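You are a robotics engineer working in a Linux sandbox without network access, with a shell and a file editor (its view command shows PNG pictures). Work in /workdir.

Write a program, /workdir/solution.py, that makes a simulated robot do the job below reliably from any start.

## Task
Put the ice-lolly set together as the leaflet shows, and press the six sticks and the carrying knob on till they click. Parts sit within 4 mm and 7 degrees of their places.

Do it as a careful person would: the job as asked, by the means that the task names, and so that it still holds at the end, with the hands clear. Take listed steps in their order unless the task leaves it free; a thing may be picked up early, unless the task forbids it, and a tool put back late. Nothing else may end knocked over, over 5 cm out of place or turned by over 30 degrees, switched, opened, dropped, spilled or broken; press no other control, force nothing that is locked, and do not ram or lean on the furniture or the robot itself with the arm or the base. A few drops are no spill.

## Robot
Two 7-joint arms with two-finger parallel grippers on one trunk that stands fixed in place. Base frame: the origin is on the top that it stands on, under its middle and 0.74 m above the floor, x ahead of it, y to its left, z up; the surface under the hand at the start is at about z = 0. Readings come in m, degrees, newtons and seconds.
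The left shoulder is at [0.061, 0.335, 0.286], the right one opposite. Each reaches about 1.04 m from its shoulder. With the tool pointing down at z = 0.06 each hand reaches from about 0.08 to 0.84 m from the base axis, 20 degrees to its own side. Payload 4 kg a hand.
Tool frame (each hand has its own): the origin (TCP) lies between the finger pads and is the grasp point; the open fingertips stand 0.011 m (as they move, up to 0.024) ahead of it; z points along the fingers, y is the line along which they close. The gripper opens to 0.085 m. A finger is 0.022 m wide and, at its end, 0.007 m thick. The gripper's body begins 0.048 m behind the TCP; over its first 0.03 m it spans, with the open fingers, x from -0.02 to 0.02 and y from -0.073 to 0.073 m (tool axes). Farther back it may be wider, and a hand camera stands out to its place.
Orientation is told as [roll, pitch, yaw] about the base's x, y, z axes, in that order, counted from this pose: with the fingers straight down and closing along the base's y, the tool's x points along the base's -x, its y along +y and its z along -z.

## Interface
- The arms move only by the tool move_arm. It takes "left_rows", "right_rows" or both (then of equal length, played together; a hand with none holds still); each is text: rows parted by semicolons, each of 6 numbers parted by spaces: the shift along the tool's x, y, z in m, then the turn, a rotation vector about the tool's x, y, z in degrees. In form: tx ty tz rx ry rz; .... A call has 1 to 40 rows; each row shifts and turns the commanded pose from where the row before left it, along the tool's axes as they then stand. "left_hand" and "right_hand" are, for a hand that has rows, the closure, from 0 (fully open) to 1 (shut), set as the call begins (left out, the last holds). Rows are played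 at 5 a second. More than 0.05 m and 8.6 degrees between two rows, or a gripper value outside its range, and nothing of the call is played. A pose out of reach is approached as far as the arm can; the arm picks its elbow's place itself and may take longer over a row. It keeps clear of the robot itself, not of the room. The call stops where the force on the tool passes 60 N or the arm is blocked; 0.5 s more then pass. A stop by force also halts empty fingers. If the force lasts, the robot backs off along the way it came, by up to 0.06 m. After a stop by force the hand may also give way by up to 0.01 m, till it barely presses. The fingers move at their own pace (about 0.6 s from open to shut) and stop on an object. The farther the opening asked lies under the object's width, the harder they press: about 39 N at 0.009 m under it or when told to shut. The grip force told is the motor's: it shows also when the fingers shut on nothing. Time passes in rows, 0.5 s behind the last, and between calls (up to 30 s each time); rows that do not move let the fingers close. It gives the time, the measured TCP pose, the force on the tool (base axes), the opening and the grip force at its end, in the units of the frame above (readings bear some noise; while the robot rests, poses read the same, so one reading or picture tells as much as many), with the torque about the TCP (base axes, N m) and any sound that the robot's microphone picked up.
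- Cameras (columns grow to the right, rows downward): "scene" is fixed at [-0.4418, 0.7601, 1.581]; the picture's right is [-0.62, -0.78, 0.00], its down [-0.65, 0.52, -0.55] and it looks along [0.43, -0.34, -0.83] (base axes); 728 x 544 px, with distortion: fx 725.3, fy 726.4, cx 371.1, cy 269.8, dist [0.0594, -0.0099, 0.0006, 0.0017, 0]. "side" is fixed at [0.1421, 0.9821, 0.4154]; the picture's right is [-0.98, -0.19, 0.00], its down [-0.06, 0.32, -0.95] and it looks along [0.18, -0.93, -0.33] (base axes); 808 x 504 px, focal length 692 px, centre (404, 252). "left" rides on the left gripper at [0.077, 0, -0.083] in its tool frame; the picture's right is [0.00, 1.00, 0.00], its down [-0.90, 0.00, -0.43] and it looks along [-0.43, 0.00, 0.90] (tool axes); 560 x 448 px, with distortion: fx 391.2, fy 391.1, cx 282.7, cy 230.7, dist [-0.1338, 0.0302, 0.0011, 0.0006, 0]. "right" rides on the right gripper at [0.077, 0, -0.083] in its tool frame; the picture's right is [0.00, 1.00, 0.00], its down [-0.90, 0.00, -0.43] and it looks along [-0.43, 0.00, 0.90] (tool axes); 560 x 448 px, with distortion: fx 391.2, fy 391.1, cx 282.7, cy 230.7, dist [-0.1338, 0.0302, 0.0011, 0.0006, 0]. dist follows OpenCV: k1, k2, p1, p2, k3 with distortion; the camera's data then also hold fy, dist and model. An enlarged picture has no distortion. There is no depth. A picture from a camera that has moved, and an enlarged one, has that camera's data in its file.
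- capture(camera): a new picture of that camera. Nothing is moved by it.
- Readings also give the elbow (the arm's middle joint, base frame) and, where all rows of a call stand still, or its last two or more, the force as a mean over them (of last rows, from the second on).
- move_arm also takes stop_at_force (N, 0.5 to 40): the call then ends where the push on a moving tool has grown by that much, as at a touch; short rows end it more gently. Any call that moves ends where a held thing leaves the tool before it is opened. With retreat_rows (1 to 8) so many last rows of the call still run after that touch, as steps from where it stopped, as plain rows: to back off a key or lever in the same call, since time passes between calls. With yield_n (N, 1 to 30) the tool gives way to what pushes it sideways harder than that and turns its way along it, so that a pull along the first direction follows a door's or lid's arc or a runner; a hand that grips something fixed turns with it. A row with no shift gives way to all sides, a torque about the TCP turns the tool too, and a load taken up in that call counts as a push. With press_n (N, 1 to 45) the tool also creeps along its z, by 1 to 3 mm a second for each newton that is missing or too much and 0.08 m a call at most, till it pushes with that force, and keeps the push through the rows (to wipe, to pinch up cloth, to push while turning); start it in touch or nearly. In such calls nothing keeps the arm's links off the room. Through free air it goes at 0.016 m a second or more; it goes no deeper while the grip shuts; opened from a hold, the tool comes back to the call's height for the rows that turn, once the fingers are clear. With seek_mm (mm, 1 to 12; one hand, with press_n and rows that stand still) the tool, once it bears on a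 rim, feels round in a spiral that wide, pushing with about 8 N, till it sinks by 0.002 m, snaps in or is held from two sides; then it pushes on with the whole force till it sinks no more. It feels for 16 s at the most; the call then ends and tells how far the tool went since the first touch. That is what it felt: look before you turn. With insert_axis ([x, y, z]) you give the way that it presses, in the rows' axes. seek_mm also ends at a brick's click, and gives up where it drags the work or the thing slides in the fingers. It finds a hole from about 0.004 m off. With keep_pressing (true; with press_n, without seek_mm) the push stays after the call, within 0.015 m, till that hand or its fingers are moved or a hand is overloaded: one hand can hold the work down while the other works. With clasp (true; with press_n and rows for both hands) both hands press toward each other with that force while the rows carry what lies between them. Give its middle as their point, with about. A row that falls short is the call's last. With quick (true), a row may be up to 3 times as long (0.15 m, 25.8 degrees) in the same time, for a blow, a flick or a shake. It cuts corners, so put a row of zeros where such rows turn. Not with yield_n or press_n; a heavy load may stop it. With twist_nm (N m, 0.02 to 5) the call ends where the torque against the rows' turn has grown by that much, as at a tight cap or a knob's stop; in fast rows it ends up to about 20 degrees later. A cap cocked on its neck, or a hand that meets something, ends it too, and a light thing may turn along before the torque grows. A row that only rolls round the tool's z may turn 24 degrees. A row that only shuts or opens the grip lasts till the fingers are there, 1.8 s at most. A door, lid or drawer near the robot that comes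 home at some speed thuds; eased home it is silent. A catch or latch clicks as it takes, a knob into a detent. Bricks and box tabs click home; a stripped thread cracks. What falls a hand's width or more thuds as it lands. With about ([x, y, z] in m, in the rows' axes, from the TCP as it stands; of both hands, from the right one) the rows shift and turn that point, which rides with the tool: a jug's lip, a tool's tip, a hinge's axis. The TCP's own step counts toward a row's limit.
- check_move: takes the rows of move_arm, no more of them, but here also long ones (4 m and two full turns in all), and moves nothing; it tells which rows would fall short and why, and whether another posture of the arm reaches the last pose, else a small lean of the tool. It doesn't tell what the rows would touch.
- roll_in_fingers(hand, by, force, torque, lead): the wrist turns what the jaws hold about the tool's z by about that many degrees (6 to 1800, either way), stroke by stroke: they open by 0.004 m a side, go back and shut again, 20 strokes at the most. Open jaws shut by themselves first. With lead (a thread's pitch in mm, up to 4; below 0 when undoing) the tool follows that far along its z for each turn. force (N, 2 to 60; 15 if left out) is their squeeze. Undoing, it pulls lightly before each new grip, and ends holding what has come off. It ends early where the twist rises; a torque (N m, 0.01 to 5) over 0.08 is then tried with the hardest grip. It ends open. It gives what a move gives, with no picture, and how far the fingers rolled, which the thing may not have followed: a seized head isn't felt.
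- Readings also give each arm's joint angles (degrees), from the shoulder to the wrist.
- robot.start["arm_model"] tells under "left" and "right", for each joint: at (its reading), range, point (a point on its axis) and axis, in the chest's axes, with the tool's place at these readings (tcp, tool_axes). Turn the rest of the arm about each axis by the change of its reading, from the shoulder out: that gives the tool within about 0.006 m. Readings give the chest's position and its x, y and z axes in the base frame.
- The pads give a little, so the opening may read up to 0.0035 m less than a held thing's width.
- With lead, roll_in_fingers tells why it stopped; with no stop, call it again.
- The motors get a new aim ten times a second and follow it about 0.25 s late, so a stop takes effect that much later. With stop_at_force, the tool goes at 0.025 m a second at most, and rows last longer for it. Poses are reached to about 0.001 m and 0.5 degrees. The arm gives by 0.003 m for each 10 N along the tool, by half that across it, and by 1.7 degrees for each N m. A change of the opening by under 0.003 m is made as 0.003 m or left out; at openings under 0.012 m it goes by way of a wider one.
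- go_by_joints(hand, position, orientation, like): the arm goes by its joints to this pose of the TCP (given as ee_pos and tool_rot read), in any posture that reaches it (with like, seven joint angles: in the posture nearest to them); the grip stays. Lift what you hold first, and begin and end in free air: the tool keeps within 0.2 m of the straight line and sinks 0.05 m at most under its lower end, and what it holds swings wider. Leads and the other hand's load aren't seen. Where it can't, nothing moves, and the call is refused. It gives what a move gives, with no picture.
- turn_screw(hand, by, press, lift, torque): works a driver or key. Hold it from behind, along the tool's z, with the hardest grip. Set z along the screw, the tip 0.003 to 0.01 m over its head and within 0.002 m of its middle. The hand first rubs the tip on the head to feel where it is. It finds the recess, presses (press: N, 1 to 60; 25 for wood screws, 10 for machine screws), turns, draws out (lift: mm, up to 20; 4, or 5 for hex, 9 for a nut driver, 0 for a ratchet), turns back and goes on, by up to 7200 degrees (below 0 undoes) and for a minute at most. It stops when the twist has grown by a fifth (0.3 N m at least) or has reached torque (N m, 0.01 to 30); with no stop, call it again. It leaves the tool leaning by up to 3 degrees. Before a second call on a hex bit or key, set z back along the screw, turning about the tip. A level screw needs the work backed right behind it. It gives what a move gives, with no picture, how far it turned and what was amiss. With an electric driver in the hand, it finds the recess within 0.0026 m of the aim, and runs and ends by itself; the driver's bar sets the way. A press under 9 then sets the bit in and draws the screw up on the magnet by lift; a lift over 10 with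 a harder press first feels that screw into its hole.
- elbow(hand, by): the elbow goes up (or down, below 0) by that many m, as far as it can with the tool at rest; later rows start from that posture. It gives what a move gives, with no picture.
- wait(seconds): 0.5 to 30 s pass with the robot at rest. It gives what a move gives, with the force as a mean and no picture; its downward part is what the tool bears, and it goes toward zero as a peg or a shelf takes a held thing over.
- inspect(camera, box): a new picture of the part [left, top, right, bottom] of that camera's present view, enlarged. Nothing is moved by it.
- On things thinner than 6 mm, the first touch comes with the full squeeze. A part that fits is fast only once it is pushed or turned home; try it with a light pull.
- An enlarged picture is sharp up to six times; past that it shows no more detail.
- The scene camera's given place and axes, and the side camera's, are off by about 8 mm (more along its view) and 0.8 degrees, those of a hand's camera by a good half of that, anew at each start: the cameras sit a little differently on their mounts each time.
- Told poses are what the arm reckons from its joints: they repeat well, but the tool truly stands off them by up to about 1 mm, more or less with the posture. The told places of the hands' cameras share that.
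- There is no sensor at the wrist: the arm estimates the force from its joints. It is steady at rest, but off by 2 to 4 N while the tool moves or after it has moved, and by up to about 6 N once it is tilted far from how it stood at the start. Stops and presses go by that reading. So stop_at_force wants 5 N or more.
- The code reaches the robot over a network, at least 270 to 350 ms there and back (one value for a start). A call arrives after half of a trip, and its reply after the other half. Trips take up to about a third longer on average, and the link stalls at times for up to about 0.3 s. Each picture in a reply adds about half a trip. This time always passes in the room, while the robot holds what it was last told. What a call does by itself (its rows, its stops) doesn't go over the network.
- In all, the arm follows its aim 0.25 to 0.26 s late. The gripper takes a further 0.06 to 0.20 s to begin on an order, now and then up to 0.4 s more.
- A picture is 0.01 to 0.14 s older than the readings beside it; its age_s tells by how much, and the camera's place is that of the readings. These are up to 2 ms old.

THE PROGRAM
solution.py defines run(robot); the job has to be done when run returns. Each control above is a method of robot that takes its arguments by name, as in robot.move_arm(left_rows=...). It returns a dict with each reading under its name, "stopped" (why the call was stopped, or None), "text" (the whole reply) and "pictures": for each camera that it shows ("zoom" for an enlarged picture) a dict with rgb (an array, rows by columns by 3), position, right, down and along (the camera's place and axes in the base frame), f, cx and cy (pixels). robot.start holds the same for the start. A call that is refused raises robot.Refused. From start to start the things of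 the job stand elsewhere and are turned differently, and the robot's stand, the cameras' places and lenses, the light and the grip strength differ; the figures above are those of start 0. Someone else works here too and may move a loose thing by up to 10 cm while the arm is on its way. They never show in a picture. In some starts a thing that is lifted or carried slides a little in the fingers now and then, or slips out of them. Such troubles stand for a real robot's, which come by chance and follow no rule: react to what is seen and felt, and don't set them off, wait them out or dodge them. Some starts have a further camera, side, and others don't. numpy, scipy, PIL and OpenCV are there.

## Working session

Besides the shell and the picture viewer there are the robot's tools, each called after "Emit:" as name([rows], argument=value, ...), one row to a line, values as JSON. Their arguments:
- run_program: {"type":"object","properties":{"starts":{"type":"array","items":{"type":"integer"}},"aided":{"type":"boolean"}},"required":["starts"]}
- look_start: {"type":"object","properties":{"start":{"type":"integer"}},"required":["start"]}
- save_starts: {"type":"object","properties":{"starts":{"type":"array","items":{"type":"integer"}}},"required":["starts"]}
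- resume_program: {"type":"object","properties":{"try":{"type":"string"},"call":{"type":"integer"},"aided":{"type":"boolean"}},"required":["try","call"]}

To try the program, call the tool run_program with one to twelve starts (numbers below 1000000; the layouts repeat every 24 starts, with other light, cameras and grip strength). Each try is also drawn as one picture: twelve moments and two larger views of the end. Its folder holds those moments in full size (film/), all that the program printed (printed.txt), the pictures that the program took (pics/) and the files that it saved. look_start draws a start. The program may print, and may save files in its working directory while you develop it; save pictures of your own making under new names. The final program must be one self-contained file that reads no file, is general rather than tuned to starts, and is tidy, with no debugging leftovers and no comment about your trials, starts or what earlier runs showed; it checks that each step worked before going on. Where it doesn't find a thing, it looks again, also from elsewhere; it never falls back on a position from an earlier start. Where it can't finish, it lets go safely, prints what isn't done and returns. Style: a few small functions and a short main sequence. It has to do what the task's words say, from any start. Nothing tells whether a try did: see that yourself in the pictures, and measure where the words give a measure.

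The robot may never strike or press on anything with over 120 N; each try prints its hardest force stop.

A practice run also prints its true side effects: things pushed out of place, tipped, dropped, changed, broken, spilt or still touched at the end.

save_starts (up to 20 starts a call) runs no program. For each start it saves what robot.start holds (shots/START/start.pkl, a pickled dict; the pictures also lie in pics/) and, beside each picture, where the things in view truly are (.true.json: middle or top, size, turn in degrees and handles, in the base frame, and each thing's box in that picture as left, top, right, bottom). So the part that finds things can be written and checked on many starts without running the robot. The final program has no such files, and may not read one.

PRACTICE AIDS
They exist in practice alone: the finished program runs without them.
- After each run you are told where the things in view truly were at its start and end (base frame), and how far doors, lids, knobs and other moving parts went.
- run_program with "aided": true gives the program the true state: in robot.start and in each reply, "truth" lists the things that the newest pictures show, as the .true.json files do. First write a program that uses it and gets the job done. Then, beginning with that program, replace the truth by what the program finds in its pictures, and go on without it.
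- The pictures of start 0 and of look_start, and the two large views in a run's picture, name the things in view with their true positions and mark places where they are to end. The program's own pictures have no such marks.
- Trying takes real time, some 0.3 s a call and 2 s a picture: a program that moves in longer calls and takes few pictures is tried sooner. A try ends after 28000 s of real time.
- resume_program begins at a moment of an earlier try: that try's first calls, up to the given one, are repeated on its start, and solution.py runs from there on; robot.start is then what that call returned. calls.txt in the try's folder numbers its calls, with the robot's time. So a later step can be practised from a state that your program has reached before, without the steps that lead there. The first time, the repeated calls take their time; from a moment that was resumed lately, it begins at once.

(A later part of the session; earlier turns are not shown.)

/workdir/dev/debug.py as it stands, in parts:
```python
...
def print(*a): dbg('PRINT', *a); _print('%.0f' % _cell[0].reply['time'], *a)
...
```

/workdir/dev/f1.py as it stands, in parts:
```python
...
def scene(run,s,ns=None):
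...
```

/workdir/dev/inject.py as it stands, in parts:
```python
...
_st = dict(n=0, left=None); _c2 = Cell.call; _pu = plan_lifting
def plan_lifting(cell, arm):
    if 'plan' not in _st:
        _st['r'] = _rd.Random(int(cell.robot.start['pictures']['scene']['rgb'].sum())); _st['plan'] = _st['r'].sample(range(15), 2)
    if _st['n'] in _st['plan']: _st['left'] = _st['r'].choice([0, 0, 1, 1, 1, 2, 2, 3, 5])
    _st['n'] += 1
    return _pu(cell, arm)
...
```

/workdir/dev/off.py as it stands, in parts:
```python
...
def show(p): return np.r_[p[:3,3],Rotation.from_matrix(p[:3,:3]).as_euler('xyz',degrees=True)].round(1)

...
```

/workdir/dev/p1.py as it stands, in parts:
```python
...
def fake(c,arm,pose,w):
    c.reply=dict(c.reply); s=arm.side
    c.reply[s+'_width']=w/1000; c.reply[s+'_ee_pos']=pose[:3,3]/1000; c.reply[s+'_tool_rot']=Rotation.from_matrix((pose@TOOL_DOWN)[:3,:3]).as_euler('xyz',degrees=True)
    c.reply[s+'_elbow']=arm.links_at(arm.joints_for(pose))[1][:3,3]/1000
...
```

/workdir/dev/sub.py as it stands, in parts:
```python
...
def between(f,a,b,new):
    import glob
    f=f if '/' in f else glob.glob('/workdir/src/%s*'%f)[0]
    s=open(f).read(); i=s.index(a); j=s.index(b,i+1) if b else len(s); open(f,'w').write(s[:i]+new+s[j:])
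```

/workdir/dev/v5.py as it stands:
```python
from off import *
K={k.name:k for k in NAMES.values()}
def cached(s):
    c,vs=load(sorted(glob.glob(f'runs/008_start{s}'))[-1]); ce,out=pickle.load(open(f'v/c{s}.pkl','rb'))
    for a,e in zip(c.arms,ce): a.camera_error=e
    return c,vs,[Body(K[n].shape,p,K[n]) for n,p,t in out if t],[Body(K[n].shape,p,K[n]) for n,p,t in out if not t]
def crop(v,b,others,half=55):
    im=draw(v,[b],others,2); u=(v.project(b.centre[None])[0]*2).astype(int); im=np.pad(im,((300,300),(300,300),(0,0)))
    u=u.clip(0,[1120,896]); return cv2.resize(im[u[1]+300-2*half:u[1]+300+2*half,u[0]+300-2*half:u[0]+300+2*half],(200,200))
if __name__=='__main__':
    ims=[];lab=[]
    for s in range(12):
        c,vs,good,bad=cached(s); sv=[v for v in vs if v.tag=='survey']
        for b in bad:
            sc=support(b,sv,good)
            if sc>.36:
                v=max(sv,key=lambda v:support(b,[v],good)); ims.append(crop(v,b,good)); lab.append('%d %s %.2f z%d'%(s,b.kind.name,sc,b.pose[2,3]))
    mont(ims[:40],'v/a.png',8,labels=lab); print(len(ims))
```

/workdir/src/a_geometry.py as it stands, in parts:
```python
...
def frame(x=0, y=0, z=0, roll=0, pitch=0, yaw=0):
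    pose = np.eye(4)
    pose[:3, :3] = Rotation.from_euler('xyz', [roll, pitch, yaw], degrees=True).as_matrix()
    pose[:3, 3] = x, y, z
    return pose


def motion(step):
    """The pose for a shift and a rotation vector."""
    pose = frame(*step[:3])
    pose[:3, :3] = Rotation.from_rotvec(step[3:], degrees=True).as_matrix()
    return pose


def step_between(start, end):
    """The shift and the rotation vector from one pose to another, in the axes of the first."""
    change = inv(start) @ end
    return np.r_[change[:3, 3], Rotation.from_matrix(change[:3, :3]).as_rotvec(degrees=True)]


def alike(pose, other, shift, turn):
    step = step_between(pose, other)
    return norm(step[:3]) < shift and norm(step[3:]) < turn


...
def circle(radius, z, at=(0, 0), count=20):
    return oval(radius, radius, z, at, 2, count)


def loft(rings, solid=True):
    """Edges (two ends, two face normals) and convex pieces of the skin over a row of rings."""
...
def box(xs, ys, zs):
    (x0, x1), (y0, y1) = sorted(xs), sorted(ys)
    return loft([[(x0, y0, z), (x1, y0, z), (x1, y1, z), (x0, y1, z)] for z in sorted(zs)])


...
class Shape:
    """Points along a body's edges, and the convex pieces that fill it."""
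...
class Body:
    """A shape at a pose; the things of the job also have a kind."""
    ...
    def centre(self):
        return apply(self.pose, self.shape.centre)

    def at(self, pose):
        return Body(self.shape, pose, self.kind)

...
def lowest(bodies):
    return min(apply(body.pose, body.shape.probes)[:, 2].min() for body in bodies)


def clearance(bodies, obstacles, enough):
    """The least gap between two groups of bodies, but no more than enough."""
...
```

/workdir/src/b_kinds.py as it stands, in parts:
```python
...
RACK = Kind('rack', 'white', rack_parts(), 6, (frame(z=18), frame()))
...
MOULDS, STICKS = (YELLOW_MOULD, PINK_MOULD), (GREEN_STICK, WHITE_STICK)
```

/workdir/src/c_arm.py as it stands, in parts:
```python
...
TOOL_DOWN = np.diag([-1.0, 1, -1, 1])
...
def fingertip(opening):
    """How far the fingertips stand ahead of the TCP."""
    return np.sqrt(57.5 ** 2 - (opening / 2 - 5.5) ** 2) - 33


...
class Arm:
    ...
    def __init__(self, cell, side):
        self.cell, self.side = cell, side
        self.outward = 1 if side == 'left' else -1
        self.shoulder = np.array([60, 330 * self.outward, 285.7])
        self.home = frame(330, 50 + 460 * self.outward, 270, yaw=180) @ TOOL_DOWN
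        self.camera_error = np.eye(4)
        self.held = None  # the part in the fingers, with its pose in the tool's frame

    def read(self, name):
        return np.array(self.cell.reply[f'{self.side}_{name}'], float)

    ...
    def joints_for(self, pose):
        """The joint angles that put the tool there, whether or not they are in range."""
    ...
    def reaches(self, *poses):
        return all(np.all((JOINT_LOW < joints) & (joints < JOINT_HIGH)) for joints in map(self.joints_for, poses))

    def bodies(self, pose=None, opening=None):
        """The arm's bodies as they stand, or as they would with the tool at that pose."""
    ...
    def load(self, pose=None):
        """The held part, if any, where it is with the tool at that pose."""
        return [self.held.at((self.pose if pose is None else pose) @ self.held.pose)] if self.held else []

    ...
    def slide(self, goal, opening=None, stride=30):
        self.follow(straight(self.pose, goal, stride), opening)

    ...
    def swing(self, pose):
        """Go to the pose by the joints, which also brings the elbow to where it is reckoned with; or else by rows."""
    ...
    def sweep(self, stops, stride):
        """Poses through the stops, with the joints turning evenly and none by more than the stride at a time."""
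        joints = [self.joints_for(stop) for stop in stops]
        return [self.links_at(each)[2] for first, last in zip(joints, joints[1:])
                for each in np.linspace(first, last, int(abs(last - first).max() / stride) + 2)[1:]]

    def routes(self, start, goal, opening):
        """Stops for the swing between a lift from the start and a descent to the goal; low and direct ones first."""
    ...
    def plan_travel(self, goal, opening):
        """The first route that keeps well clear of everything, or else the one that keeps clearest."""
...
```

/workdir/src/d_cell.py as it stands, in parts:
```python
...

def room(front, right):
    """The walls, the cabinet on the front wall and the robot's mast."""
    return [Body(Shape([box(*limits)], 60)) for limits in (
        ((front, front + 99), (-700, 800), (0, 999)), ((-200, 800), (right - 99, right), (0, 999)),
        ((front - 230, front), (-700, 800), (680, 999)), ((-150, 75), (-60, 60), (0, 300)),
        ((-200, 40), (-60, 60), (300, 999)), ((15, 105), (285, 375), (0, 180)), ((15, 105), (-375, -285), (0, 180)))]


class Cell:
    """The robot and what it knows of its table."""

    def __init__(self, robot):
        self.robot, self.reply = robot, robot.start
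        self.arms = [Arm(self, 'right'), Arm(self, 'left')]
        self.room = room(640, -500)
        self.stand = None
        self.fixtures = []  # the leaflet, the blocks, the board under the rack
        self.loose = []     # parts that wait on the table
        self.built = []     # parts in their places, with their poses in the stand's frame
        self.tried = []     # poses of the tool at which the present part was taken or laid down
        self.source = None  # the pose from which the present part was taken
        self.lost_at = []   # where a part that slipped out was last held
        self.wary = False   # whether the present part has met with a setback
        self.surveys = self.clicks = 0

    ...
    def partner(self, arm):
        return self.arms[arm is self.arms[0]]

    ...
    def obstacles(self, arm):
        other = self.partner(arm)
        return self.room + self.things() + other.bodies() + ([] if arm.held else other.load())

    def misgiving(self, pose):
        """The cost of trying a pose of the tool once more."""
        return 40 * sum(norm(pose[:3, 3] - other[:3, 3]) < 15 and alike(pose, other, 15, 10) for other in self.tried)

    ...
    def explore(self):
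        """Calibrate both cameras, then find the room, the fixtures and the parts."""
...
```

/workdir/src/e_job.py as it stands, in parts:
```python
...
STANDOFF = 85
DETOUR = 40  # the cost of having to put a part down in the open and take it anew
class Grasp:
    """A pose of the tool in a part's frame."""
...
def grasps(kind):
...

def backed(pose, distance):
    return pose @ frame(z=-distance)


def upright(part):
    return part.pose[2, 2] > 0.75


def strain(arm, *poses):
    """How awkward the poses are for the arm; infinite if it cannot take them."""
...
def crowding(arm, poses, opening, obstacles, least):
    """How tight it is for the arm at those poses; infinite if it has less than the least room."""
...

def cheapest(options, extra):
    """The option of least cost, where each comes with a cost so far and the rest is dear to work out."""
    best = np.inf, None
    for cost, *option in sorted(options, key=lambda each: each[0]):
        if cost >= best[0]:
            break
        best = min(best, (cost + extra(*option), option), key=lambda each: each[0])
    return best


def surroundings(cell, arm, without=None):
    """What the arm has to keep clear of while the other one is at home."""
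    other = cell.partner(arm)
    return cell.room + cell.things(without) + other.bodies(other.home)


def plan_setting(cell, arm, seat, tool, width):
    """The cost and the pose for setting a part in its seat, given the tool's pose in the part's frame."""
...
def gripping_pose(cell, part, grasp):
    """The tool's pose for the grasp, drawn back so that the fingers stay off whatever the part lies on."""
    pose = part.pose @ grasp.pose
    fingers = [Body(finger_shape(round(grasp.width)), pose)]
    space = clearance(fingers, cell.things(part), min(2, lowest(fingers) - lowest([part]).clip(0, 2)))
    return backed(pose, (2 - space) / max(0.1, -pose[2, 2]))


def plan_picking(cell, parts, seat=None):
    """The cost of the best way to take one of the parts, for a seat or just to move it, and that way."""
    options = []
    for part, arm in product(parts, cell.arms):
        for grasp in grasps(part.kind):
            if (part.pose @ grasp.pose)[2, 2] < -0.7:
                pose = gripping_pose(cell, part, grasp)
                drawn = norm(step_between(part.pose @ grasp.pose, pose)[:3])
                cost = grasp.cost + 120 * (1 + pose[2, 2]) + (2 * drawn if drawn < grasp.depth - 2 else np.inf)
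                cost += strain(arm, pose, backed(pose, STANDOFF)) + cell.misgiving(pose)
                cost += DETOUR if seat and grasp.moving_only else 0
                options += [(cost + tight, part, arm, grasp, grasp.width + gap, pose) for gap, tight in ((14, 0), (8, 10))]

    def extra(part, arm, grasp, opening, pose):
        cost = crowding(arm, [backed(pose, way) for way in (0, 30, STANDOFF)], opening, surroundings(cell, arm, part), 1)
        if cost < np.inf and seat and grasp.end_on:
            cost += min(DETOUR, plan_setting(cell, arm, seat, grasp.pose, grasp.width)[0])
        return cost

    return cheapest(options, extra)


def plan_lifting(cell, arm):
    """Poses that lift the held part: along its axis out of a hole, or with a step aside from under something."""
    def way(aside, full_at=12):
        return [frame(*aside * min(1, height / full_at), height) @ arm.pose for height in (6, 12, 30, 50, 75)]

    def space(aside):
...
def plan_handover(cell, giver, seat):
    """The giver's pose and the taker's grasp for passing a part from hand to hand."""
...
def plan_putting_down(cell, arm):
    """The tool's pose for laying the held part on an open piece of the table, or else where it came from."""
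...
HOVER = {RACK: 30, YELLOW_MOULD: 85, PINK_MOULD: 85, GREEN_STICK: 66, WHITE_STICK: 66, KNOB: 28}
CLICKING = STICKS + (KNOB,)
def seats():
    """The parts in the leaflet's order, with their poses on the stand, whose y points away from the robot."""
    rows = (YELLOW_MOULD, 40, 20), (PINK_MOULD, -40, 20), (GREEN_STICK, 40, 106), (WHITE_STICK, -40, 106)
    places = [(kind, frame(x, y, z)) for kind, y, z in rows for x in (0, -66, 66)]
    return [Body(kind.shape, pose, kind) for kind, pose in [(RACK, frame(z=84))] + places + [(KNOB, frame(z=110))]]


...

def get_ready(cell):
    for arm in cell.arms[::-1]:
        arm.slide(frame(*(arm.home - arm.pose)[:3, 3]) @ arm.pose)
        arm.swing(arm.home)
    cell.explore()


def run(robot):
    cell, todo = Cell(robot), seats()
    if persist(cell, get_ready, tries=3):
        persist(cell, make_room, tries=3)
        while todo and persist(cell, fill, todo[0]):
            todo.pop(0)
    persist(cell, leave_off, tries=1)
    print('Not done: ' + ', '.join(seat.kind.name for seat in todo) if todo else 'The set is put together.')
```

View /workdir/v/a.png

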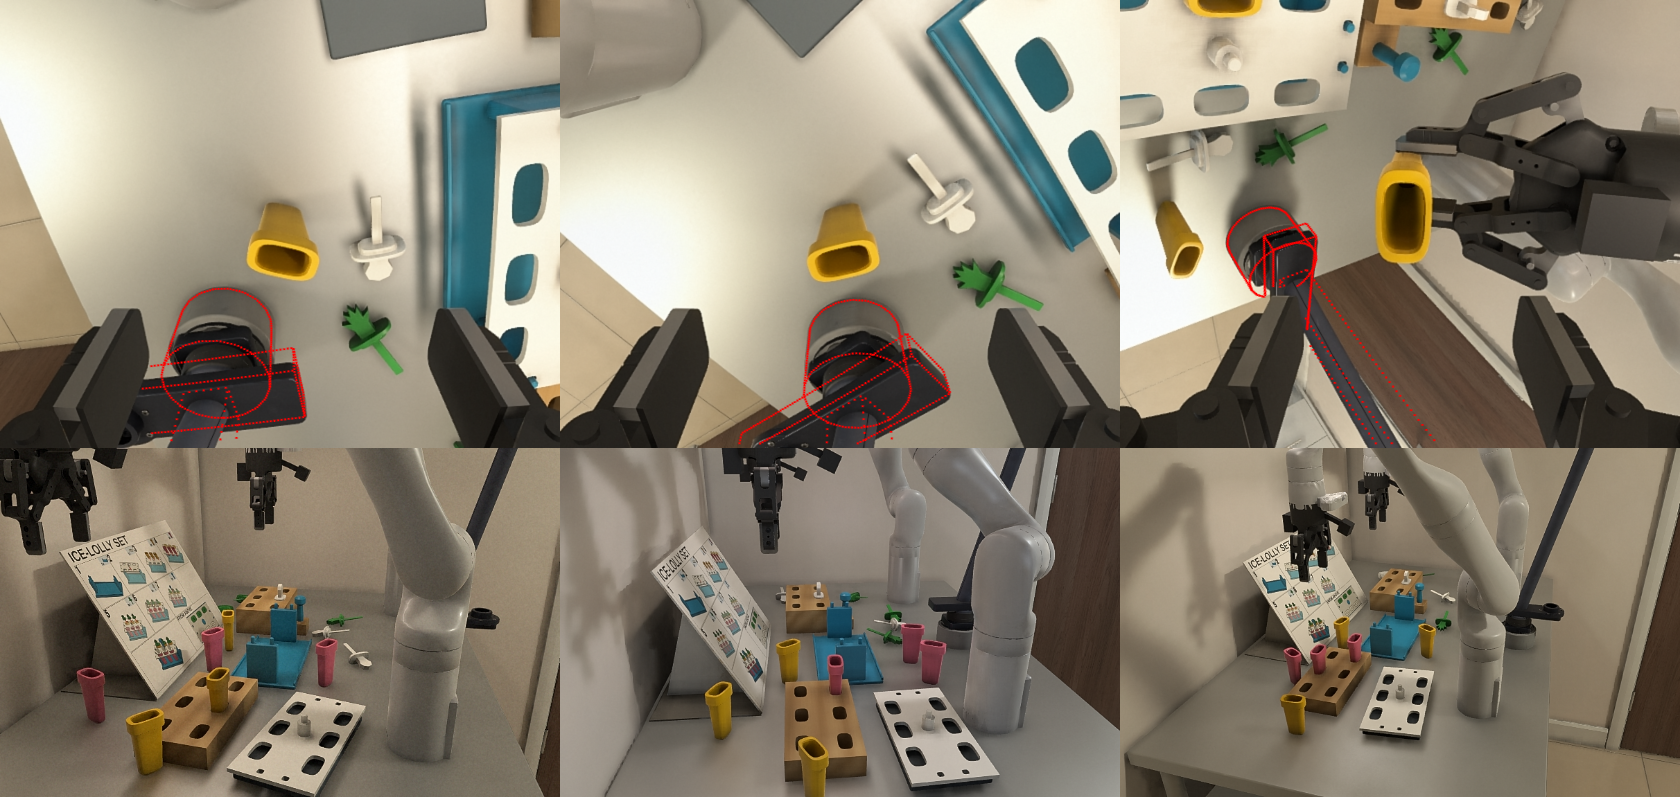

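```bash
cd /workdir; python3 - <<'E'
import sys; sys.path.insert(0,'dev'); from sub import *
between('d_','def room(front, right):','class Cell:','''def room(front, right):
    """The walls, the cabinet on the front wall, the robot's mast and the feet of its arms."""
    walls = [box((front, front + 99), (-700, 800), (0, 999)), box((-200, 800), (right - 99, right), (0, 999)),
             box((front - 230, front), (-700, 800), (680, 999))]
    robot = [box((-150, 75), (-32, 32), (70, 106)), box((-250, 22), (-25, 25), (106, 999))] + [
        loft([circle(50, z, at, 12) for z in (0, top)]) for at, top in (((0, 0), 75), ((60, 330), 180), ((60, -330), 180))]
    return [Body(Shape([part], spacing)) for parts, spacing in ((walls, 60), (robot, 15)) for part in parts]


''')
sub('d_','room(640, -500)','room(640, -475)')
sub('c_','frame(330, 50 + 460 * self.outward, 270, yaw=180)','frame(330, 65 + 445 * self.outward, 270, yaw=180)')
between('e_','def get_ready(cell):','def run(','''def get_ready(cell):
    """Bring the arms into their working posture and get to know the table."""
    right, left = cell.arms
    left.slide(frame(*(left.home - left.pose)[:3, 3]) @ left.pose)
    left.swing(left.home)
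    right.swing(right.home)
    cell.explore()


''')
sub('e_','''def backed(pose, distance):''','''def skewed(grasp):
    """Grasps a little askew of that one; they get a part out of a corner, but are good for no more."""
    touch = frame(z=fingertip(grasp.width) - grasp.depth)
    for roll, yaw in list(product((0, 15, -15), repeat=2))[1:]:
        yield Grasp(grasp.pose @ touch @ frame(roll=roll, yaw=yaw) @ inv(touch), grasp.width,
                    grasp.depth - grasp.width * abs(roll) / 115, grasp.cost + (abs(roll) + abs(yaw)) / 2)


def backed(pose, distance):''')
between('e_','def plan_picking(cell, parts, seat=None):','def plan_lifting','''def plan_picking(cell, parts, seat=None):
    """The cost of the best way to take one of the parts, for a seat or just to move it, and that way."""
    def options(choices, gaps):
        for part, grasp in choices:
            if (part.pose @ grasp.pose)[2, 2] < -0.7:
                pose = gripping_pose(cell, part, grasp)
                drawn = norm(step_between(part.pose @ grasp.pose, pose)[:3])
                cost = grasp.cost + 120 * (1 + pose[2, 2]) + 2 * drawn + cell.misgiving(pose)
                cost += DETOUR if seat and grasp.moving_only else 0
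                for arm, gap in product(cell.arms, gaps) if drawn < grasp.depth - 2 else ():
                    yield (cost + strain(arm, pose, backed(pose, STANDOFF)) + 10 * (gap < 14),
                           part, arm, grasp, grasp.width + gap, pose)

    def extra(part, arm, grasp, opening, pose):
        cost = crowding(arm, [backed(pose, way) for way in (0, 30, STANDOFF)], opening, surroundings(cell, arm, part), 1)
        if cost < np.inf and seat and grasp.end_on:
            cost += min(DETOUR, plan_setting(cell, arm, seat, grasp.pose, grasp.width)[0])
        return cost

    square = [(part, grasp) for part in parts for grasp in grasps(part.kind)]
    best = cheapest(options(square, (14, 8)), extra)
    if best[0] > 2 * DETOUR:
        best = cheapest(options([(part, each) for part, grasp in square for each in skewed(grasp)], [14]), extra, best)
    return best


''')
sub('e_','''def cheapest(options, extra):
    """The option of least cost, where each comes with a cost so far and the rest is dear to work out."""
    best = np.inf, None
''','''def cheapest(options, extra, best=(np.inf, None)):
    """The option of least cost, where each comes with a cost so far and the rest is dear to work out."""
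''')
E
cat > dev/p8.py <<'E'
# planner simulation on all 24 layouts, with noise and routes
from f1 import *
from p1 import fake
import re
def layout(l):
    for run in (16,15,14,11):
        for s in (l+24,l):
            f='runs/%03d_start%d/log.txt'%(run,s)
            if os.path.exists(f):
                m=list(re.finditer(r' *(\d+) +\d+ room .*int64\((.*)\), np.int64\((.*)\)\)',open(f).read()))[0]
                n=min(k for k in (int(g.split('/v')[-1][:-4]) for g in glob.glob(f[:-7]+'v*.pkl')) if k>int(m[1]))
                c,vs,T=scene(run,s,[n]); c.room=room(int(m[2]),int(m[3])); c.surveys=0
                if len(c.fixtures)==3: c.fixtures+=[Body(Shape([box((-120,120),(-62,62),(-18,-2))],4),r.pose) for r in c.loose if r.kind is RACK]
                for a in c.arms: fake(c,a,a.home,85)
                if len(c.loose)==14: return c
def go(c,arm,pose,w,out,what):
    t=time.process_time()
    try: arm.plan_travel(pose,max(w,arm.opening))
    except Setback: out.append('NOWAY-'+what); raise
    if time.process_time()-t>8: out.append('slow-%s %.0fs'%(what,time.process_time()-t))
    fake(c,arm,pose,w)
def home(c,arm,out):
    if not alike(arm.pose,arm.home,5,5):
        try: go(c,arm,arm.home,arm.opening,out,'home')
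        except Setback: fake(c,arm,arm.home,85)
def pick(c,parts,seat,out):
    t=time.process_time(); cost,ch=plan_picking(c,parts,seat)
    if cost==np.inf: out.append('**NONE %s %s'%(parts[0].kind.name,parts[0].centre.round())); c.loose.remove(parts[0]); return None
    part,arm,g,op,pose=ch; home(c,c.partner(arm),out); c.tried.append(pose)
    if cost>70: out.append('%s%s %s c%.0f w%.0f %.0fs'%(part.kind.name[0]+part.kind.name.split()[-1][0],arm.side[0].upper(),part.centre[:2].round(),cost,g.width,time.process_time()-t))
    go(c,arm,backed(pose,STANDOFF),op+25,out,'pick'); c.loose.remove(part); arm.held=part.at(inv(pose)@part.pose); c.source=part.pose
    fake(c,arm,pose,g.width); fake(c,arm,plan_lifting(c,arm)[-1],g.width); return arm,g
def down(c,arm,out):
    p=plan_putting_down(c,arm); c.tried.append(p); go(c,arm,frame(z=35)@p,arm.opening,out,'down'); c.loose+=arm.load(p); arm.held=None; fake(c,arm,backed(p,70),arm.opening+14); out.append('down')
def fill_(c,seat,out):
    for attempt in range(8):
        try:
            for a in c.arms:
                if a.held: down(c,a,out)
            r=pick(c,[p for p in c.loose if p.kind is seat.kind],seat,out)
            if not r: return False
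            arm,g=r
            if g.moving_only: continue
            if arm.held.pose[2,2]>-.7:
                off,g=plan_handover(c,arm,seat); go(c,arm,off,arm.opening,out,'offer'); t=c.partner(arm); p=arm.load()[0].pose@g.pose
                go(c,t,backed(p,STANDOFF),g.width+40,out,'take'); fake(c,t,p,g.width); t.held=arm.held.at(inv(g.pose)); arm.held=None; fake(c,arm,backed(off,70),arm.opening+18); home(c,arm,out); arm=t
            cost,goal=plan_setting(c,arm,seat,inv(arm.held.pose),arm.opening)
            if cost==np.inf: continue
            go(c,arm,goal@frame(z=HOVER[seat.kind])@inv(arm.held.pose),arm.opening,out,'seat'); fake(c,arm,backed(frame(z=55)@goal@inv(arm.held.pose),30),arm.opening+42); arm.held=None; c.tried=[]; return True
        except Setback as e:
            for a in c.arms:
                if not a.held: home(c,a,out)
    out.append('**GAVE UP')
    for a in c.arms: a.held=None; fake(c,a,a.home,85)
def simulate(c):
    out=[]; later=copy(c); later.loose=[]
    for part in [p for p in c.loose if not upright(p)]:
        later.built=[seat for seat in seats() if part.kind in STICKS or seat.kind not in CLICKING]
        if plan_picking(later,[part],seats()[0])[0]>plan_picking(c,[part])[0]+DETOUR:
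            out.append('early')
            try: down(c,pick(c,[part],None,out)[0],out)
            except Setback: pass
    for seat in seats(): fill_(c,seat,out); c.built.append(seat)
    return out
if __name__=='__main__':
  for l in eval(sys.argv[1]):
    c=layout(l); rng=np.random.default_rng(int(sys.argv[2])); t=time.process_time()
    if not c: print(l,'no data'); continue
    c.loose=[b.at(frame(*rng.normal(0,1,2))@b.pose@motion([0,0,0,*b.pose[2,:3]*rng.normal(0,1)])) if b.pose[2,3]<20 else b for b in c.loose]
    out=simulate(c); print(l,'%.0fs'%(time.process_time()-t),'; '.join(out),flush=True)
E
export OMP_NUM_THREADS=1 OPENBLAS_NUM_THREADS=1; (timeout 570 python3 dev/p8.py "[19,1,3,5,7,9,11,13,15,17,21,23]" 0 > v/p8a.txt 2>&1 & timeout 570 python3 dev/p8.py "[22,0,2,4,6,8,10,12,14,16,18,20]" 0 > v/p8b.txt 2>&1; wait); cat v/p8a.txt v/p8b.txt
```

```text
19 61s slow-pick 13s; slow-offer 24s
1 82s slow-pick 28s; NOWAY-offer; NOWAY-down; NOWAY-down; NOWAY-down; NOWAY-down; NOWAY-down; NOWAY-down; NOWAY-down; **GAVE UP
3 23s early; down; down
5 26s early; down
7 20s 
9 32s slow-pick 11s
11 262s down; down; NOWAY-offer; NOWAY-down; NOWAY-down; NOWAY-down; NOWAY-down; NOWAY-down; NOWAY-down; NOWAY-down; **GAVE UP
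13 25s early; down
15 25s 
22 285s slow-pick 10s; NOWAY-down; NOWAY-down; NOWAY-down; NOWAY-down; NOWAY-down; NOWAY-down; NOWAY-down; **GAVE UP
0 24s 
2 21s 
Traceback (most recent call last):
  File "/workdir/dev/p8.py", line 70, in <module>
    out=simulate(c); print(l,'%.0fs'%(time.process_time()-t),'; '.join(out),flush=True)
  File "/workdir/dev/p8.py", line 63, in simulate
    for seat in seats(): fill_(c,seat,out); c.built.append(seat)
                         ~~~~~^^^^^^^^^^^^
  File "/workdir/dev/p8.py", line 40, in fill_
    r=pick(c,[p for p in c.loose if p.kind is seat.kind],seat,out)
  File "/workdir/dev/p8.py", line 28, in pick
    if cost==np.inf: out.append('**NONE %s %s'%(parts[0].kind.name,parts[0].centre.round())); c.loose.remove(parts[0]); return None
                                                ~~~~~^^^
IndexError: list index out of range
```

```bash
cd /workdir; cat > dev/p9.py <<'E'
import p8
from p8 import *
def blame(c,arm,pose,op):
    obs=c.obstacles(arm); best=(25,)
    for i,b in enumerate(arm.bodies(pose,op)+arm.load(pose)):
        for j,o in enumerate(obs): best=min(best,(round(float(clearance([b],[o],25))),i,o.kind.name if o.kind else str(j if j<len(c.room) else j-len(obs))))
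    return best
_go=p8.go
class Stop(Exception): pass
def go(c,arm,pose,w,out,what):
    t=time.process_time()
    try: _go(c,arm,pose,w,out,what)
    except Setback:
        print(what,arm.side,'from',show(arm.pose@TOOL_DOWN),arm.joints_for(arm.pose).round(),'to',show(pose@TOOL_DOWN),arm.joints_for(pose).round(),blame(c,arm,arm.pose,w),blame(c,arm,pose,w))
        for z in (20,40,60,80,100,130): p=frame(z=z)@arm.pose; print('  up',z,arm.reaches(p),arm.joints_for(p).round(),blame(c,arm,p,w),lowest(arm.bodies(p,w)[:2]+arm.load(p)).round())
        for k,stops in enumerate(arm.routes(arm.pose,pose,w)):
            if k<5: print('  ',len(stops),[s[:3,3].round().tolist() for s in stops],min((blame(c,arm,p,w),p[:3,3].round().tolist()) for p in arm.sweep(stops,4)))
        raise Stop
p8.go=go
for l in eval(sys.argv[1]):
    c=layout(l); rng=np.random.default_rng(0)
    c.loose=[b.at(frame(*rng.normal(0,1,2))@b.pose@motion([0,0,0,*b.pose[2,:3]*rng.normal(0,1)])) if b.pose[2,3]<20 else b for b in c.loose]
    try: print(l,simulate(c))
    except Stop: print('^',l)
E
export OMP_NUM_THREADS=1 OPENBLAS_NUM_THREADS=1; (timeout 570 python3 dev/p9.py "[1,11]" > v/p8a.txt 2>&1 & timeout 570 python3 dev/p9.py "[22]" > v/p8b.txt 2>&1; wait); cat v/p8a.txt v/p8b.txt; python3 -c "
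import pickle;s=pickle.load(open('shots/0/start.pkl','rb'));m=s['arm_model']['right'];print([j['range'] for j in m['joints']] if 'joints' in m else m)" | cut -c1-600
```

```text
offer left from [ 208.3 -328.    98.9   -0.1   -0.7  127.1] [-77.  62.   0.  41.  -0.  77. -24.] to [257.8  -1.6 228.8  72.   51.  128.7] [-13.  44.   0. 118. -64.  87. 126.] (9, 3, '-3') (25,)
  up 20 True [-77.  61.   0.  39.  -0.  80. -24.] (15, 3, '-3') 93.0
  up 40 True [-77.  61.   0.  37.  -0.  83. -24.] (14, 1, '-4') 113.0
  up 60 True [-77.  60.   0.  35.  -0.  86. -24.] (14, 1, '-4') 133.0
  up 80 True [-77.  60.   0.  32.  -0.  89. -24.] (2, 1, '-3') 153.0
  up 100 True [-77.  60.   0.  28.  -0.  93. -24.] (-12, 1, '-3') 173.0
  up 130 True [-77.  61.   0.  20.  -0.  99. -24.] (-18, 1, '-1') 203.0
   2 [[208.0, -328.0, 141.0], [258.0, -2.0, 229.0]] ((-8, 1, '-4'), [238.0, -255.0, 117.0])
   2 [[208.0, -328.0, 176.0], [258.0, -2.0, 229.0]] ((-16, 1, '-4'), [229.0, -287.0, 156.0])
   2 [[208.0, -328.0, 211.0], [258.0, -2.0, 230.0]] ((-18, 1, '-4'), [236.0, -277.0, 183.0])
   3 [[208.0, -328.0, 141.0], [270.0, -150.0, 153.0], [258.0, -2.0, 229.0]] ((-14, 1, '-4'), [237.0, -264.0, 126.0])
   3 [[208.0, -328.0, 176.0], [270.0, -150.0, 188.0], [258.0, -2.0, 229.0]] ((-19, 1, '-4'), [228.0, -288.0, 165.0])
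^ 1
offer left from [ 186.6 -282.7   99.4   -0.8    1.2  110.4] [-79.  53.   0.  62.   1.  64. -10.] to [257.8  -1.6 228.8 -72.  -51.  -51.3] [-13.  44.   0. 118. -64.  87. -54.] (12, 0, '7') (18, 1, 'green stick')
  up 20 True [-79.  51.   0.  61.   1.  67. -10.] (13, 0, '7') 94.0
  up 40 True [-79.  50.   0.  59.   1.  69. -10.] (7, 0, '-2') 114.0
  up 60 True [-79.  49.   0.  58.   1.  72. -10.] (3, 0, '-2') 134.0
  up 80 True [-79.  48.   0.  56.   1.  75.  -9.] (1, 0, '-2') 154.0
  up 100 True [-79.  48.   0.  53.   1.  78.  -9.] (2, 0, '-2') 174.0
  up 130 True [-79.  47.   0.  49.   1.  83.  -9.] (2, 0, '-2') 204.0
   2 [[187.0, -283.0, 141.0], [258.0, -2.0, 229.0]] ((-10, 1, 'green stick'), [213.0, -32.0, 146.0])
   2 [[187.0, -283.0, 176.0], [258.0, -2.0, 229.0]] ((-7, 1, 'green stick'), [215.0, -34.0, 157.0])
   2 [[187.0, -283.0, 211.0], [258.0, -2.0, 251.0]] ((9, 1, 'green stick'), [219.0, -38.0, 183.0])
   2 [[187.0, -283.0, 246.0], [258.0, -2.0, 286.0]] ((9, 1, '-1'), [200.0, -255.0, 231.0])
   3 [[187.0, -283.0, 141.0], [190.0, 0.0, 154.0], [258.0, -2.0, 229.0]] ((3, 4, 'pink mould'), [198.0, -16.0, 145.0])
^ 11
down left from [ 281.4 -282.5  112.4    0.8   15.4  141.2] [-74.  47.   0.  73.  11.  47. -42.] to [ 203.1 -359.8   72.4    2.6   14.7   86.8] [-75.  57.   0.  60.  -9.  50.  23.] (8, 1, '-4') (21, 3, '-3')
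  up 20 True [-74.  46.   0.  72.  11.  49. -41.] (4, 1, '-4') 95.0
  up 40 True [-74.  45.   0.  71.  10.  52. -41.] (1, 1, '-4') 115.0
  up 60 True [-74.  43.   0.  69.  10.  55. -40.] (-11, 1, '-4') 135.0
  up 80 True [-74.  42.   0.  67.  10.  58. -39.] (-18, 1, '-4') 155.0
  up 100 True [-74.  41.   0.  65.   9.  61. -39.] (-19, 1, '-4') 175.0
  up 130 True [-74.  40.   0.  62.   9.  65. -38.] (-17, 1, '-4') 205.0
   2 [[281.0, -283.0, 152.0], [203.0, -360.0, 152.0]] ((-7, 1, '-4'), [259.0, -307.0, 150.0])
   2 [[281.0, -283.0, 187.0], [203.0, -360.0, 187.0]] ((-18, 1, '-4'), [273.0, -292.0, 186.0])
   2 [[281.0, -283.0, 222.0], [203.0, -360.0, 222.0]] ((-18, 1, '-4'), [272.0, -293.0, 221.0])
   2 [[281.0, -283.0, 257.0], [203.0, -360.0, 257.0]] ((-13, 1, '-3'), [257.0, -310.0, 256.0])
   3 [[281.0, -283.0, 152.0], [270.0, -150.0, 154.0], [203.0, -360.0, 152.0]] ((7, 1, '-4'), [281.0, -271.0, 152.0])
^ 22
{'at': [40.66, 19.14, -4.23, 87.85, 1.35, 73.03, 134.88], 'range': [[-175.0, 175.0], [-126.0, 126.0], [-175.0, 175.0], [2.0, 145.0], [-175.0, 175.0], [-117.0, 117.0], [-175.0, 175.0]], 'point': [[0.06, -0.33, -0.1283], [0.0635, -0.3341, 0.0], [0.12, -0.294, 0.1988], [0.1678, -0.2445, 0.3977], [0.3041, -0.0988, 0.3372], [0.3756, -0.0269, 0.3063], [0.3754, -0.0265, 0.1389]], 'axis': [[0.0, 0.0, 1.0], [-0.6515, 0.7586, 0.0], [-0.2487, -0.2136, -0.9447], [-0.7026, 0.7112, 0.0242], [-0.6756, -0.6773, 0.2912], [-0.7076, 0.7066, 0.0017], [0.0007, -0.0017, 1.0]], 'slides': [False, False, False, False,
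```

```bash
cd /workdir; ls; wc -l src/*; cat src/a_geometry.py src/b_kinds.py
```

```text
dev
pics
runs
shots
solution.py
src
src_bak1
src_bak2
src_bak3
src_bak4
start0
tab.py
v
  194 src/a_geometry.py
   73 src/b_kinds.py
  365 src/b_vision.py
  228 src/c_arm.py
  188 src/d_cell.py
  489 src/e_job.py
 1537 total
"""Put the ice-lolly set together: rack on the stand, six moulds, six sticks, carrying knob.

Lengths are in mm and angles in degrees; a pose is a 4 x 4 matrix. Things are found by fitting
their outlines to the hand cameras' pictures. A part that lies on its side is picked up with one
hand and passed to the other, which can then set it in upright.
"""
from copy import copy
from functools import lru_cache
from itertools import product

import cv2
import numpy as np
from numpy.linalg import inv, norm
from scipy.spatial import ConvexHull
from scipy.spatial.transform import Rotation


class Setback(Exception):
    """A step did not work out; it may be tried again after a fresh look."""


class BadHold(Setback):
    """The part in the hand has to be put down and taken anew."""


class Refusal(Setback):
    """The robot did not accept a call."""


class Moved(Setback):
    """The stand has to be searched for."""


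# ---------------------------------------------------------------- poses and shapes

def frame(x=0, y=0, z=0, roll=0, pitch=0, yaw=0):
    pose = np.eye(4)
    pose[:3, :3] = Rotation.from_euler('xyz', [roll, pitch, yaw], degrees=True).as_matrix()
    pose[:3, 3] = x, y, z
    return pose


def motion(step):
    """The pose for a shift and a rotation vector."""
    pose = frame(*step[:3])
    pose[:3, :3] = Rotation.from_rotvec(step[3:], degrees=True).as_matrix()
    return pose


def step_between(start, end):
    """The shift and the rotation vector from one pose to another, in the axes of the first."""
    change = inv(start) @ end
    return np.r_[change[:3, 3], Rotation.from_matrix(change[:3, :3]).as_rotvec(degrees=True)]


def alike(pose, other, shift, turn):
    step = step_between(pose, other)
    return norm(step[:3]) < shift and norm(step[3:]) < turn


def apply(pose, points):
    return np.asarray(points) @ pose[:3, :3].T + pose[:3, 3]


def apply_each(poses, points):
    return points @ poses[:, :3, :3].transpose(0, 2, 1) + poses[:, None, :3, 3]


def unit(vectors):
    return vectors / (norm(vectors, axis=-1, keepdims=True) + 1e-12)


def oval(a, b, z, at=(0, 0), power=3.5, count=24):
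    angles = np.arange(count) * 2 * np.pi / count
    cos, sin = np.cos(angles), np.sin(angles)
    scale = (abs(cos) ** power + abs(sin) ** power) ** (-1 / power)
    return np.c_[at[0] + a * cos * scale, at[1] + b * sin * scale, np.full(count, z)]


def circle(radius, z, at=(0, 0), count=20):
    return oval(radius, radius, z, at, 2, count)


def loft(rings, solid=True):
    """Edges (two ends, two face normals) and convex pieces of the skin over a row of rings."""
    rings = np.array(rings, float)
    ahead = np.roll(rings, -1, 1)
    faces = unit(np.cross(ahead[1:] - rings[:-1], rings[1:] - ahead[:-1]))
    axis = unit(np.cross(rings[0], ahead[0]).sum(0))
    lid = np.broadcast_to(axis, rings[:1].shape)
    skin = np.concatenate([-lid, faces, lid])
    around = np.stack([rings, ahead, skin[:-1], skin[1:]], 2)
    along = np.stack([rings[:-1], rings[1:], faces, np.roll(faces, 1, 1)], 2)
    pieces = [rings[i:i + 2].reshape(-1, 3) for i in range(len(rings) - 1)
              if solid and (rings[i + 1] - rings[i]).mean(0) @ axis > 0.1]
    return np.concatenate([around, along]).reshape(-1, 4, 3), pieces


def box(xs, ys, zs):
    (x0, x1), (y0, y1) = sorted(xs), sorted(ys)
    return loft([[(x0, y0, z), (x1, y0, z), (x1, y1, z), (x0, y1, z)] for z in sorted(zs)])


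def prism(outline, half, pose=np.eye(4)):
    """A plate of half that thickness along y, with an anticlockwise outline in x and z."""
    return loft([apply(pose, [(x, y, z) for x, z in outline]) for y in (half, -half)])


def hole(ring):
    """The rim of an opening in a level face."""
    edges = loft([ring - [0, 0, 1], ring], solid=False)[0][len(ring):2 * len(ring)]
    edges[:, 2] *= -1
    return edges, []


class Shape:
    """Points along a body's edges, and the convex pieces that fill it."""

    def __init__(self, parts, spacing=2.0):
        edges = np.concatenate([edges for edges, _ in parts])
        counts = np.maximum(1, np.round(norm(edges[:, 1] - edges[:, 0], axis=1) / spacing)).astype(int)
        share = np.concatenate([(np.arange(count) + 0.5) / count for count in counts])[:, None]
        start, end, self.face, self.other_face = np.repeat(edges, counts, 0).transpose(1, 0, 2)
        self.points, self.tangents = start + share * (end - start), unit(end - start)
        self.sharp = (self.face * self.other_face).sum(1) < 0.85
        self.pieces = [piece for _, pieces in parts for piece in pieces]
        hulls = [np.unique(ConvexHull(piece).equations.round(4), axis=0) for piece in self.pieces]
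        self.planes = np.concatenate(hulls)
        self.first_planes = np.cumsum([0] + [len(hull) for hull in hulls[:-1]])
        corners = np.concatenate(self.pieces)
        self.centre = (corners.min(0) + corners.max(0)) / 2
        self.radius = norm(corners - self.centre, axis=1).max()
        self.probes = self.points[np.unique((self.points / 4).round(), axis=0, return_index=True)[1]]

    def distance(self, points):
        heights = points @ self.planes[:, :3].T + self.planes[:, 3]
        return np.maximum.reduceat(heights, self.first_planes, 1).min(1)

    def hides(self, points, eye, margin):
        """Which lines of sight run through the shape, grown by the margin."""
        depth = margin - points @ self.planes[:, :3].T - self.planes[:, 3]
        slope = (eye - points) @ self.planes[:, :3].T + 1e-9
        enter = np.maximum.reduceat(np.where(slope < 0, depth / slope, 0), self.first_planes, 1)
        leave = np.minimum.reduceat(np.where(slope > 0, depth / slope, 1), self.first_planes, 1)
        return (np.maximum(enter, 0) < np.minimum(leave, 1)).any(1)

    def outline(self, eye, most=400):
        """Indices of the edge points that show from there."""
        sight = eye - self.points
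        front, other_front = (sight * self.face).sum(1) > 0, (sight * self.other_face).sum(1) > 0
        index = np.flatnonzero((front != other_front) | (front & self.sharp))
        index = index[::1 + len(index) // most]
        return index[~self.hides(self.points[index], eye, -0.15)]

    @lru_cache(None)
    def sketch(self, *sight):
        """Indices of 64 of the edge points that show from that direction."""
        index = self.outline(self.centre + 400 * unit(np.array(sight)), 120)
        return index[np.linspace(0, len(index) - 1, 64).astype(int)]


class Body:
    """A shape at a pose; the things of the job also have a kind."""

    def __init__(self, shape, pose=np.eye(4), kind=None):
        self.shape, self.pose, self.kind = shape, pose, kind

    @property
    def centre(self):
        return apply(self.pose, self.shape.centre)

    def at(self, pose):
        return Body(self.shape, pose, self.kind)

    def distance(self, points):
        return self.shape.distance(apply(inv(self.pose), points))

    def gap(self, other):
        return min(a.distance(apply(b.pose, b.shape.probes)).min() for a, b in ((self, other), (other, self)))


def lowest(bodies):
    return min(apply(body.pose, body.shape.probes)[:, 2].min() for body in bodies)


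def clearance(bodies, obstacles, enough):
    """The least gap between two groups of bodies, but no more than enough."""
    for body, obstacle in product(bodies, obstacles):
        small, large = sorted((body, obstacle), key=lambda each: each.shape.radius)
        if large.distance(small.centre[None])[0] - small.shape.radius < enough:
            enough = min(enough, body.gap(obstacle))
    return enough


# ---------------------------------------------------------------- the things of the job

class Kind:
    """A sort of thing: its shape and colour, the poses in which it rests, and a height on its axis that shows."""

    def __init__(self, name, colour, parts, mark, rests=(np.eye(4),), turns=(0, 180)):
        self.name, self.colour, self.mark, self.rests, self.turns = name, colour, (0, 0, mark), rests, turns
        self.shape = Shape(parts)
        self.large = self.shape.radius > 100


def stand_parts():
    parts = [box((-120, 120), (-65, 65), (0, 5))]
    for side in (1, -1):
        parts += [box((-120, 120), (side * 61.5, side * 64.5), (5, 13.5)),
                  box((side * 102, side * 114), (-29, 29), (5, 84))]
    return parts + [loft([circle(r, z, peg, 12) for r, z in ((4, 84), (4, 96), (2.7, 98))]) for peg in PEGS]


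def rack_parts():
    return ([box((-120, 120), (-62, 62), (0, 6)),
             loft([circle(r, z) for r, z in ((10, 6), (10, 26), (5, 26), (5, 37.3), (4.1, 38))])]
            + [hole(oval(21.9, 12.35, 6, slot)) for slot in SLOTS]
            + [hole(oval(4.63, 4.63, 6, peg, 20, 8)) for peg in PEGS])


def mould_parts():
    rings = (13.9, 6, 0), (16.5, 8.6, 4.5), (20.8, 11.8, 70), (24.5, 13.45, 70), (24.5, 13.45, 86)
    return [loft([oval(*ring) for ring in rings]), hole(oval(19.15, 10.5, 86))]


def stick_parts(half_handle):
    rings = (15.25, 7.7, -5), (16.9, 8.5, -3), (16.9, 8.5, 0), (24.25, 13.25, 0), (24.25, 13.25, 3.8)
    handle = half_handle + [(-x, z) for x, z in half_handle[-2::-1]]
    return [loft([oval(*ring) for ring in rings]), box((-4.5, 4.5), (-1.2, 1.2), (-54, -5)), prism(handle, 4.7)]


def knob_parts():
    return [loft([circle(r, z) for r, z in ((8.9, 0), (8.9, 14), (6.4, 45.8), (14, 45.8), (14, 57.7), (9.1, 62))])]


def leaflet_parts():
    edges, pieces = prism([(0, 0), (192, 0), (152, 265)], 210)
    return [(edges[(edges[:, 2:, 0] < -0.5).any(1)], pieces)]


def block_parts(height):
    holes = [hole(oval(20, 11, height, at)) for at in product((-75, 0, 75), (-31, 31))]
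    return [box((-112, 112), (-58, 58), (0, height))] + holes


PEGS = list(product((-108, 108), (-18, 18)))
SLOTS = list(product((0, -66, 66), (-40, 40)))
GREEN_HANDLE = [(8, 3.8), (8.6, 16.3), (15.4, 27.4), (7, 23.9), (7.75, 36.2), (3, 30.8), (0, 40.5)]
WHITE_HANDLE = [(7.85, 3.8), (8.9, 15.7), (12.9, 26.1), (9.4, 35.2), (0, 39)]
MOULD_RESTS = frame(z=4), frame(y=43, z=8.4, roll=86), frame(x=-43, z=16, pitch=83)
STICK_RESTS = frame(z=62), frame(z=13, roll=102), frame(z=13, roll=78)
KNOB_RESTS = frame(z=30), frame(), frame(y=31, z=9, roll=84)

STAND = Kind('stand', 'blue', stand_parts(), 5)
LEAFLET = Kind('leaflet', 'white', leaflet_parts(), 5, turns=(-20, 20))
MOULD_BLOCK = Kind('mould block', 'wood', block_parts(36), 36)
STICK_BLOCK = Kind('stick block', 'wood', block_parts(62) + [box((-97, -53), (-115, -58), (0, 30))], 62,
                   turns=(-150, -30))
RACK = Kind('rack', 'white', rack_parts(), 6, (frame(z=18), frame()))
YELLOW_MOULD = Kind('yellow mould', 'yellow', mould_parts(), 43, MOULD_RESTS)
PINK_MOULD = Kind('pink mould', 'pink', mould_parts(), 43, MOULD_RESTS)
GREEN_STICK = Kind('green stick', 'green', stick_parts(GREEN_HANDLE), 4, STICK_RESTS)
WHITE_STICK = Kind('white stick', 'white', stick_parts(WHITE_HANDLE), 4, STICK_RESTS)
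KNOB = Kind('knob', 'blue', knob_parts(), 50, KNOB_RESTS, (0, 1))
MOULDS, STICKS = (YELLOW_MOULD, PINK_MOULD), (GREEN_STICK, WHITE_STICK)
```

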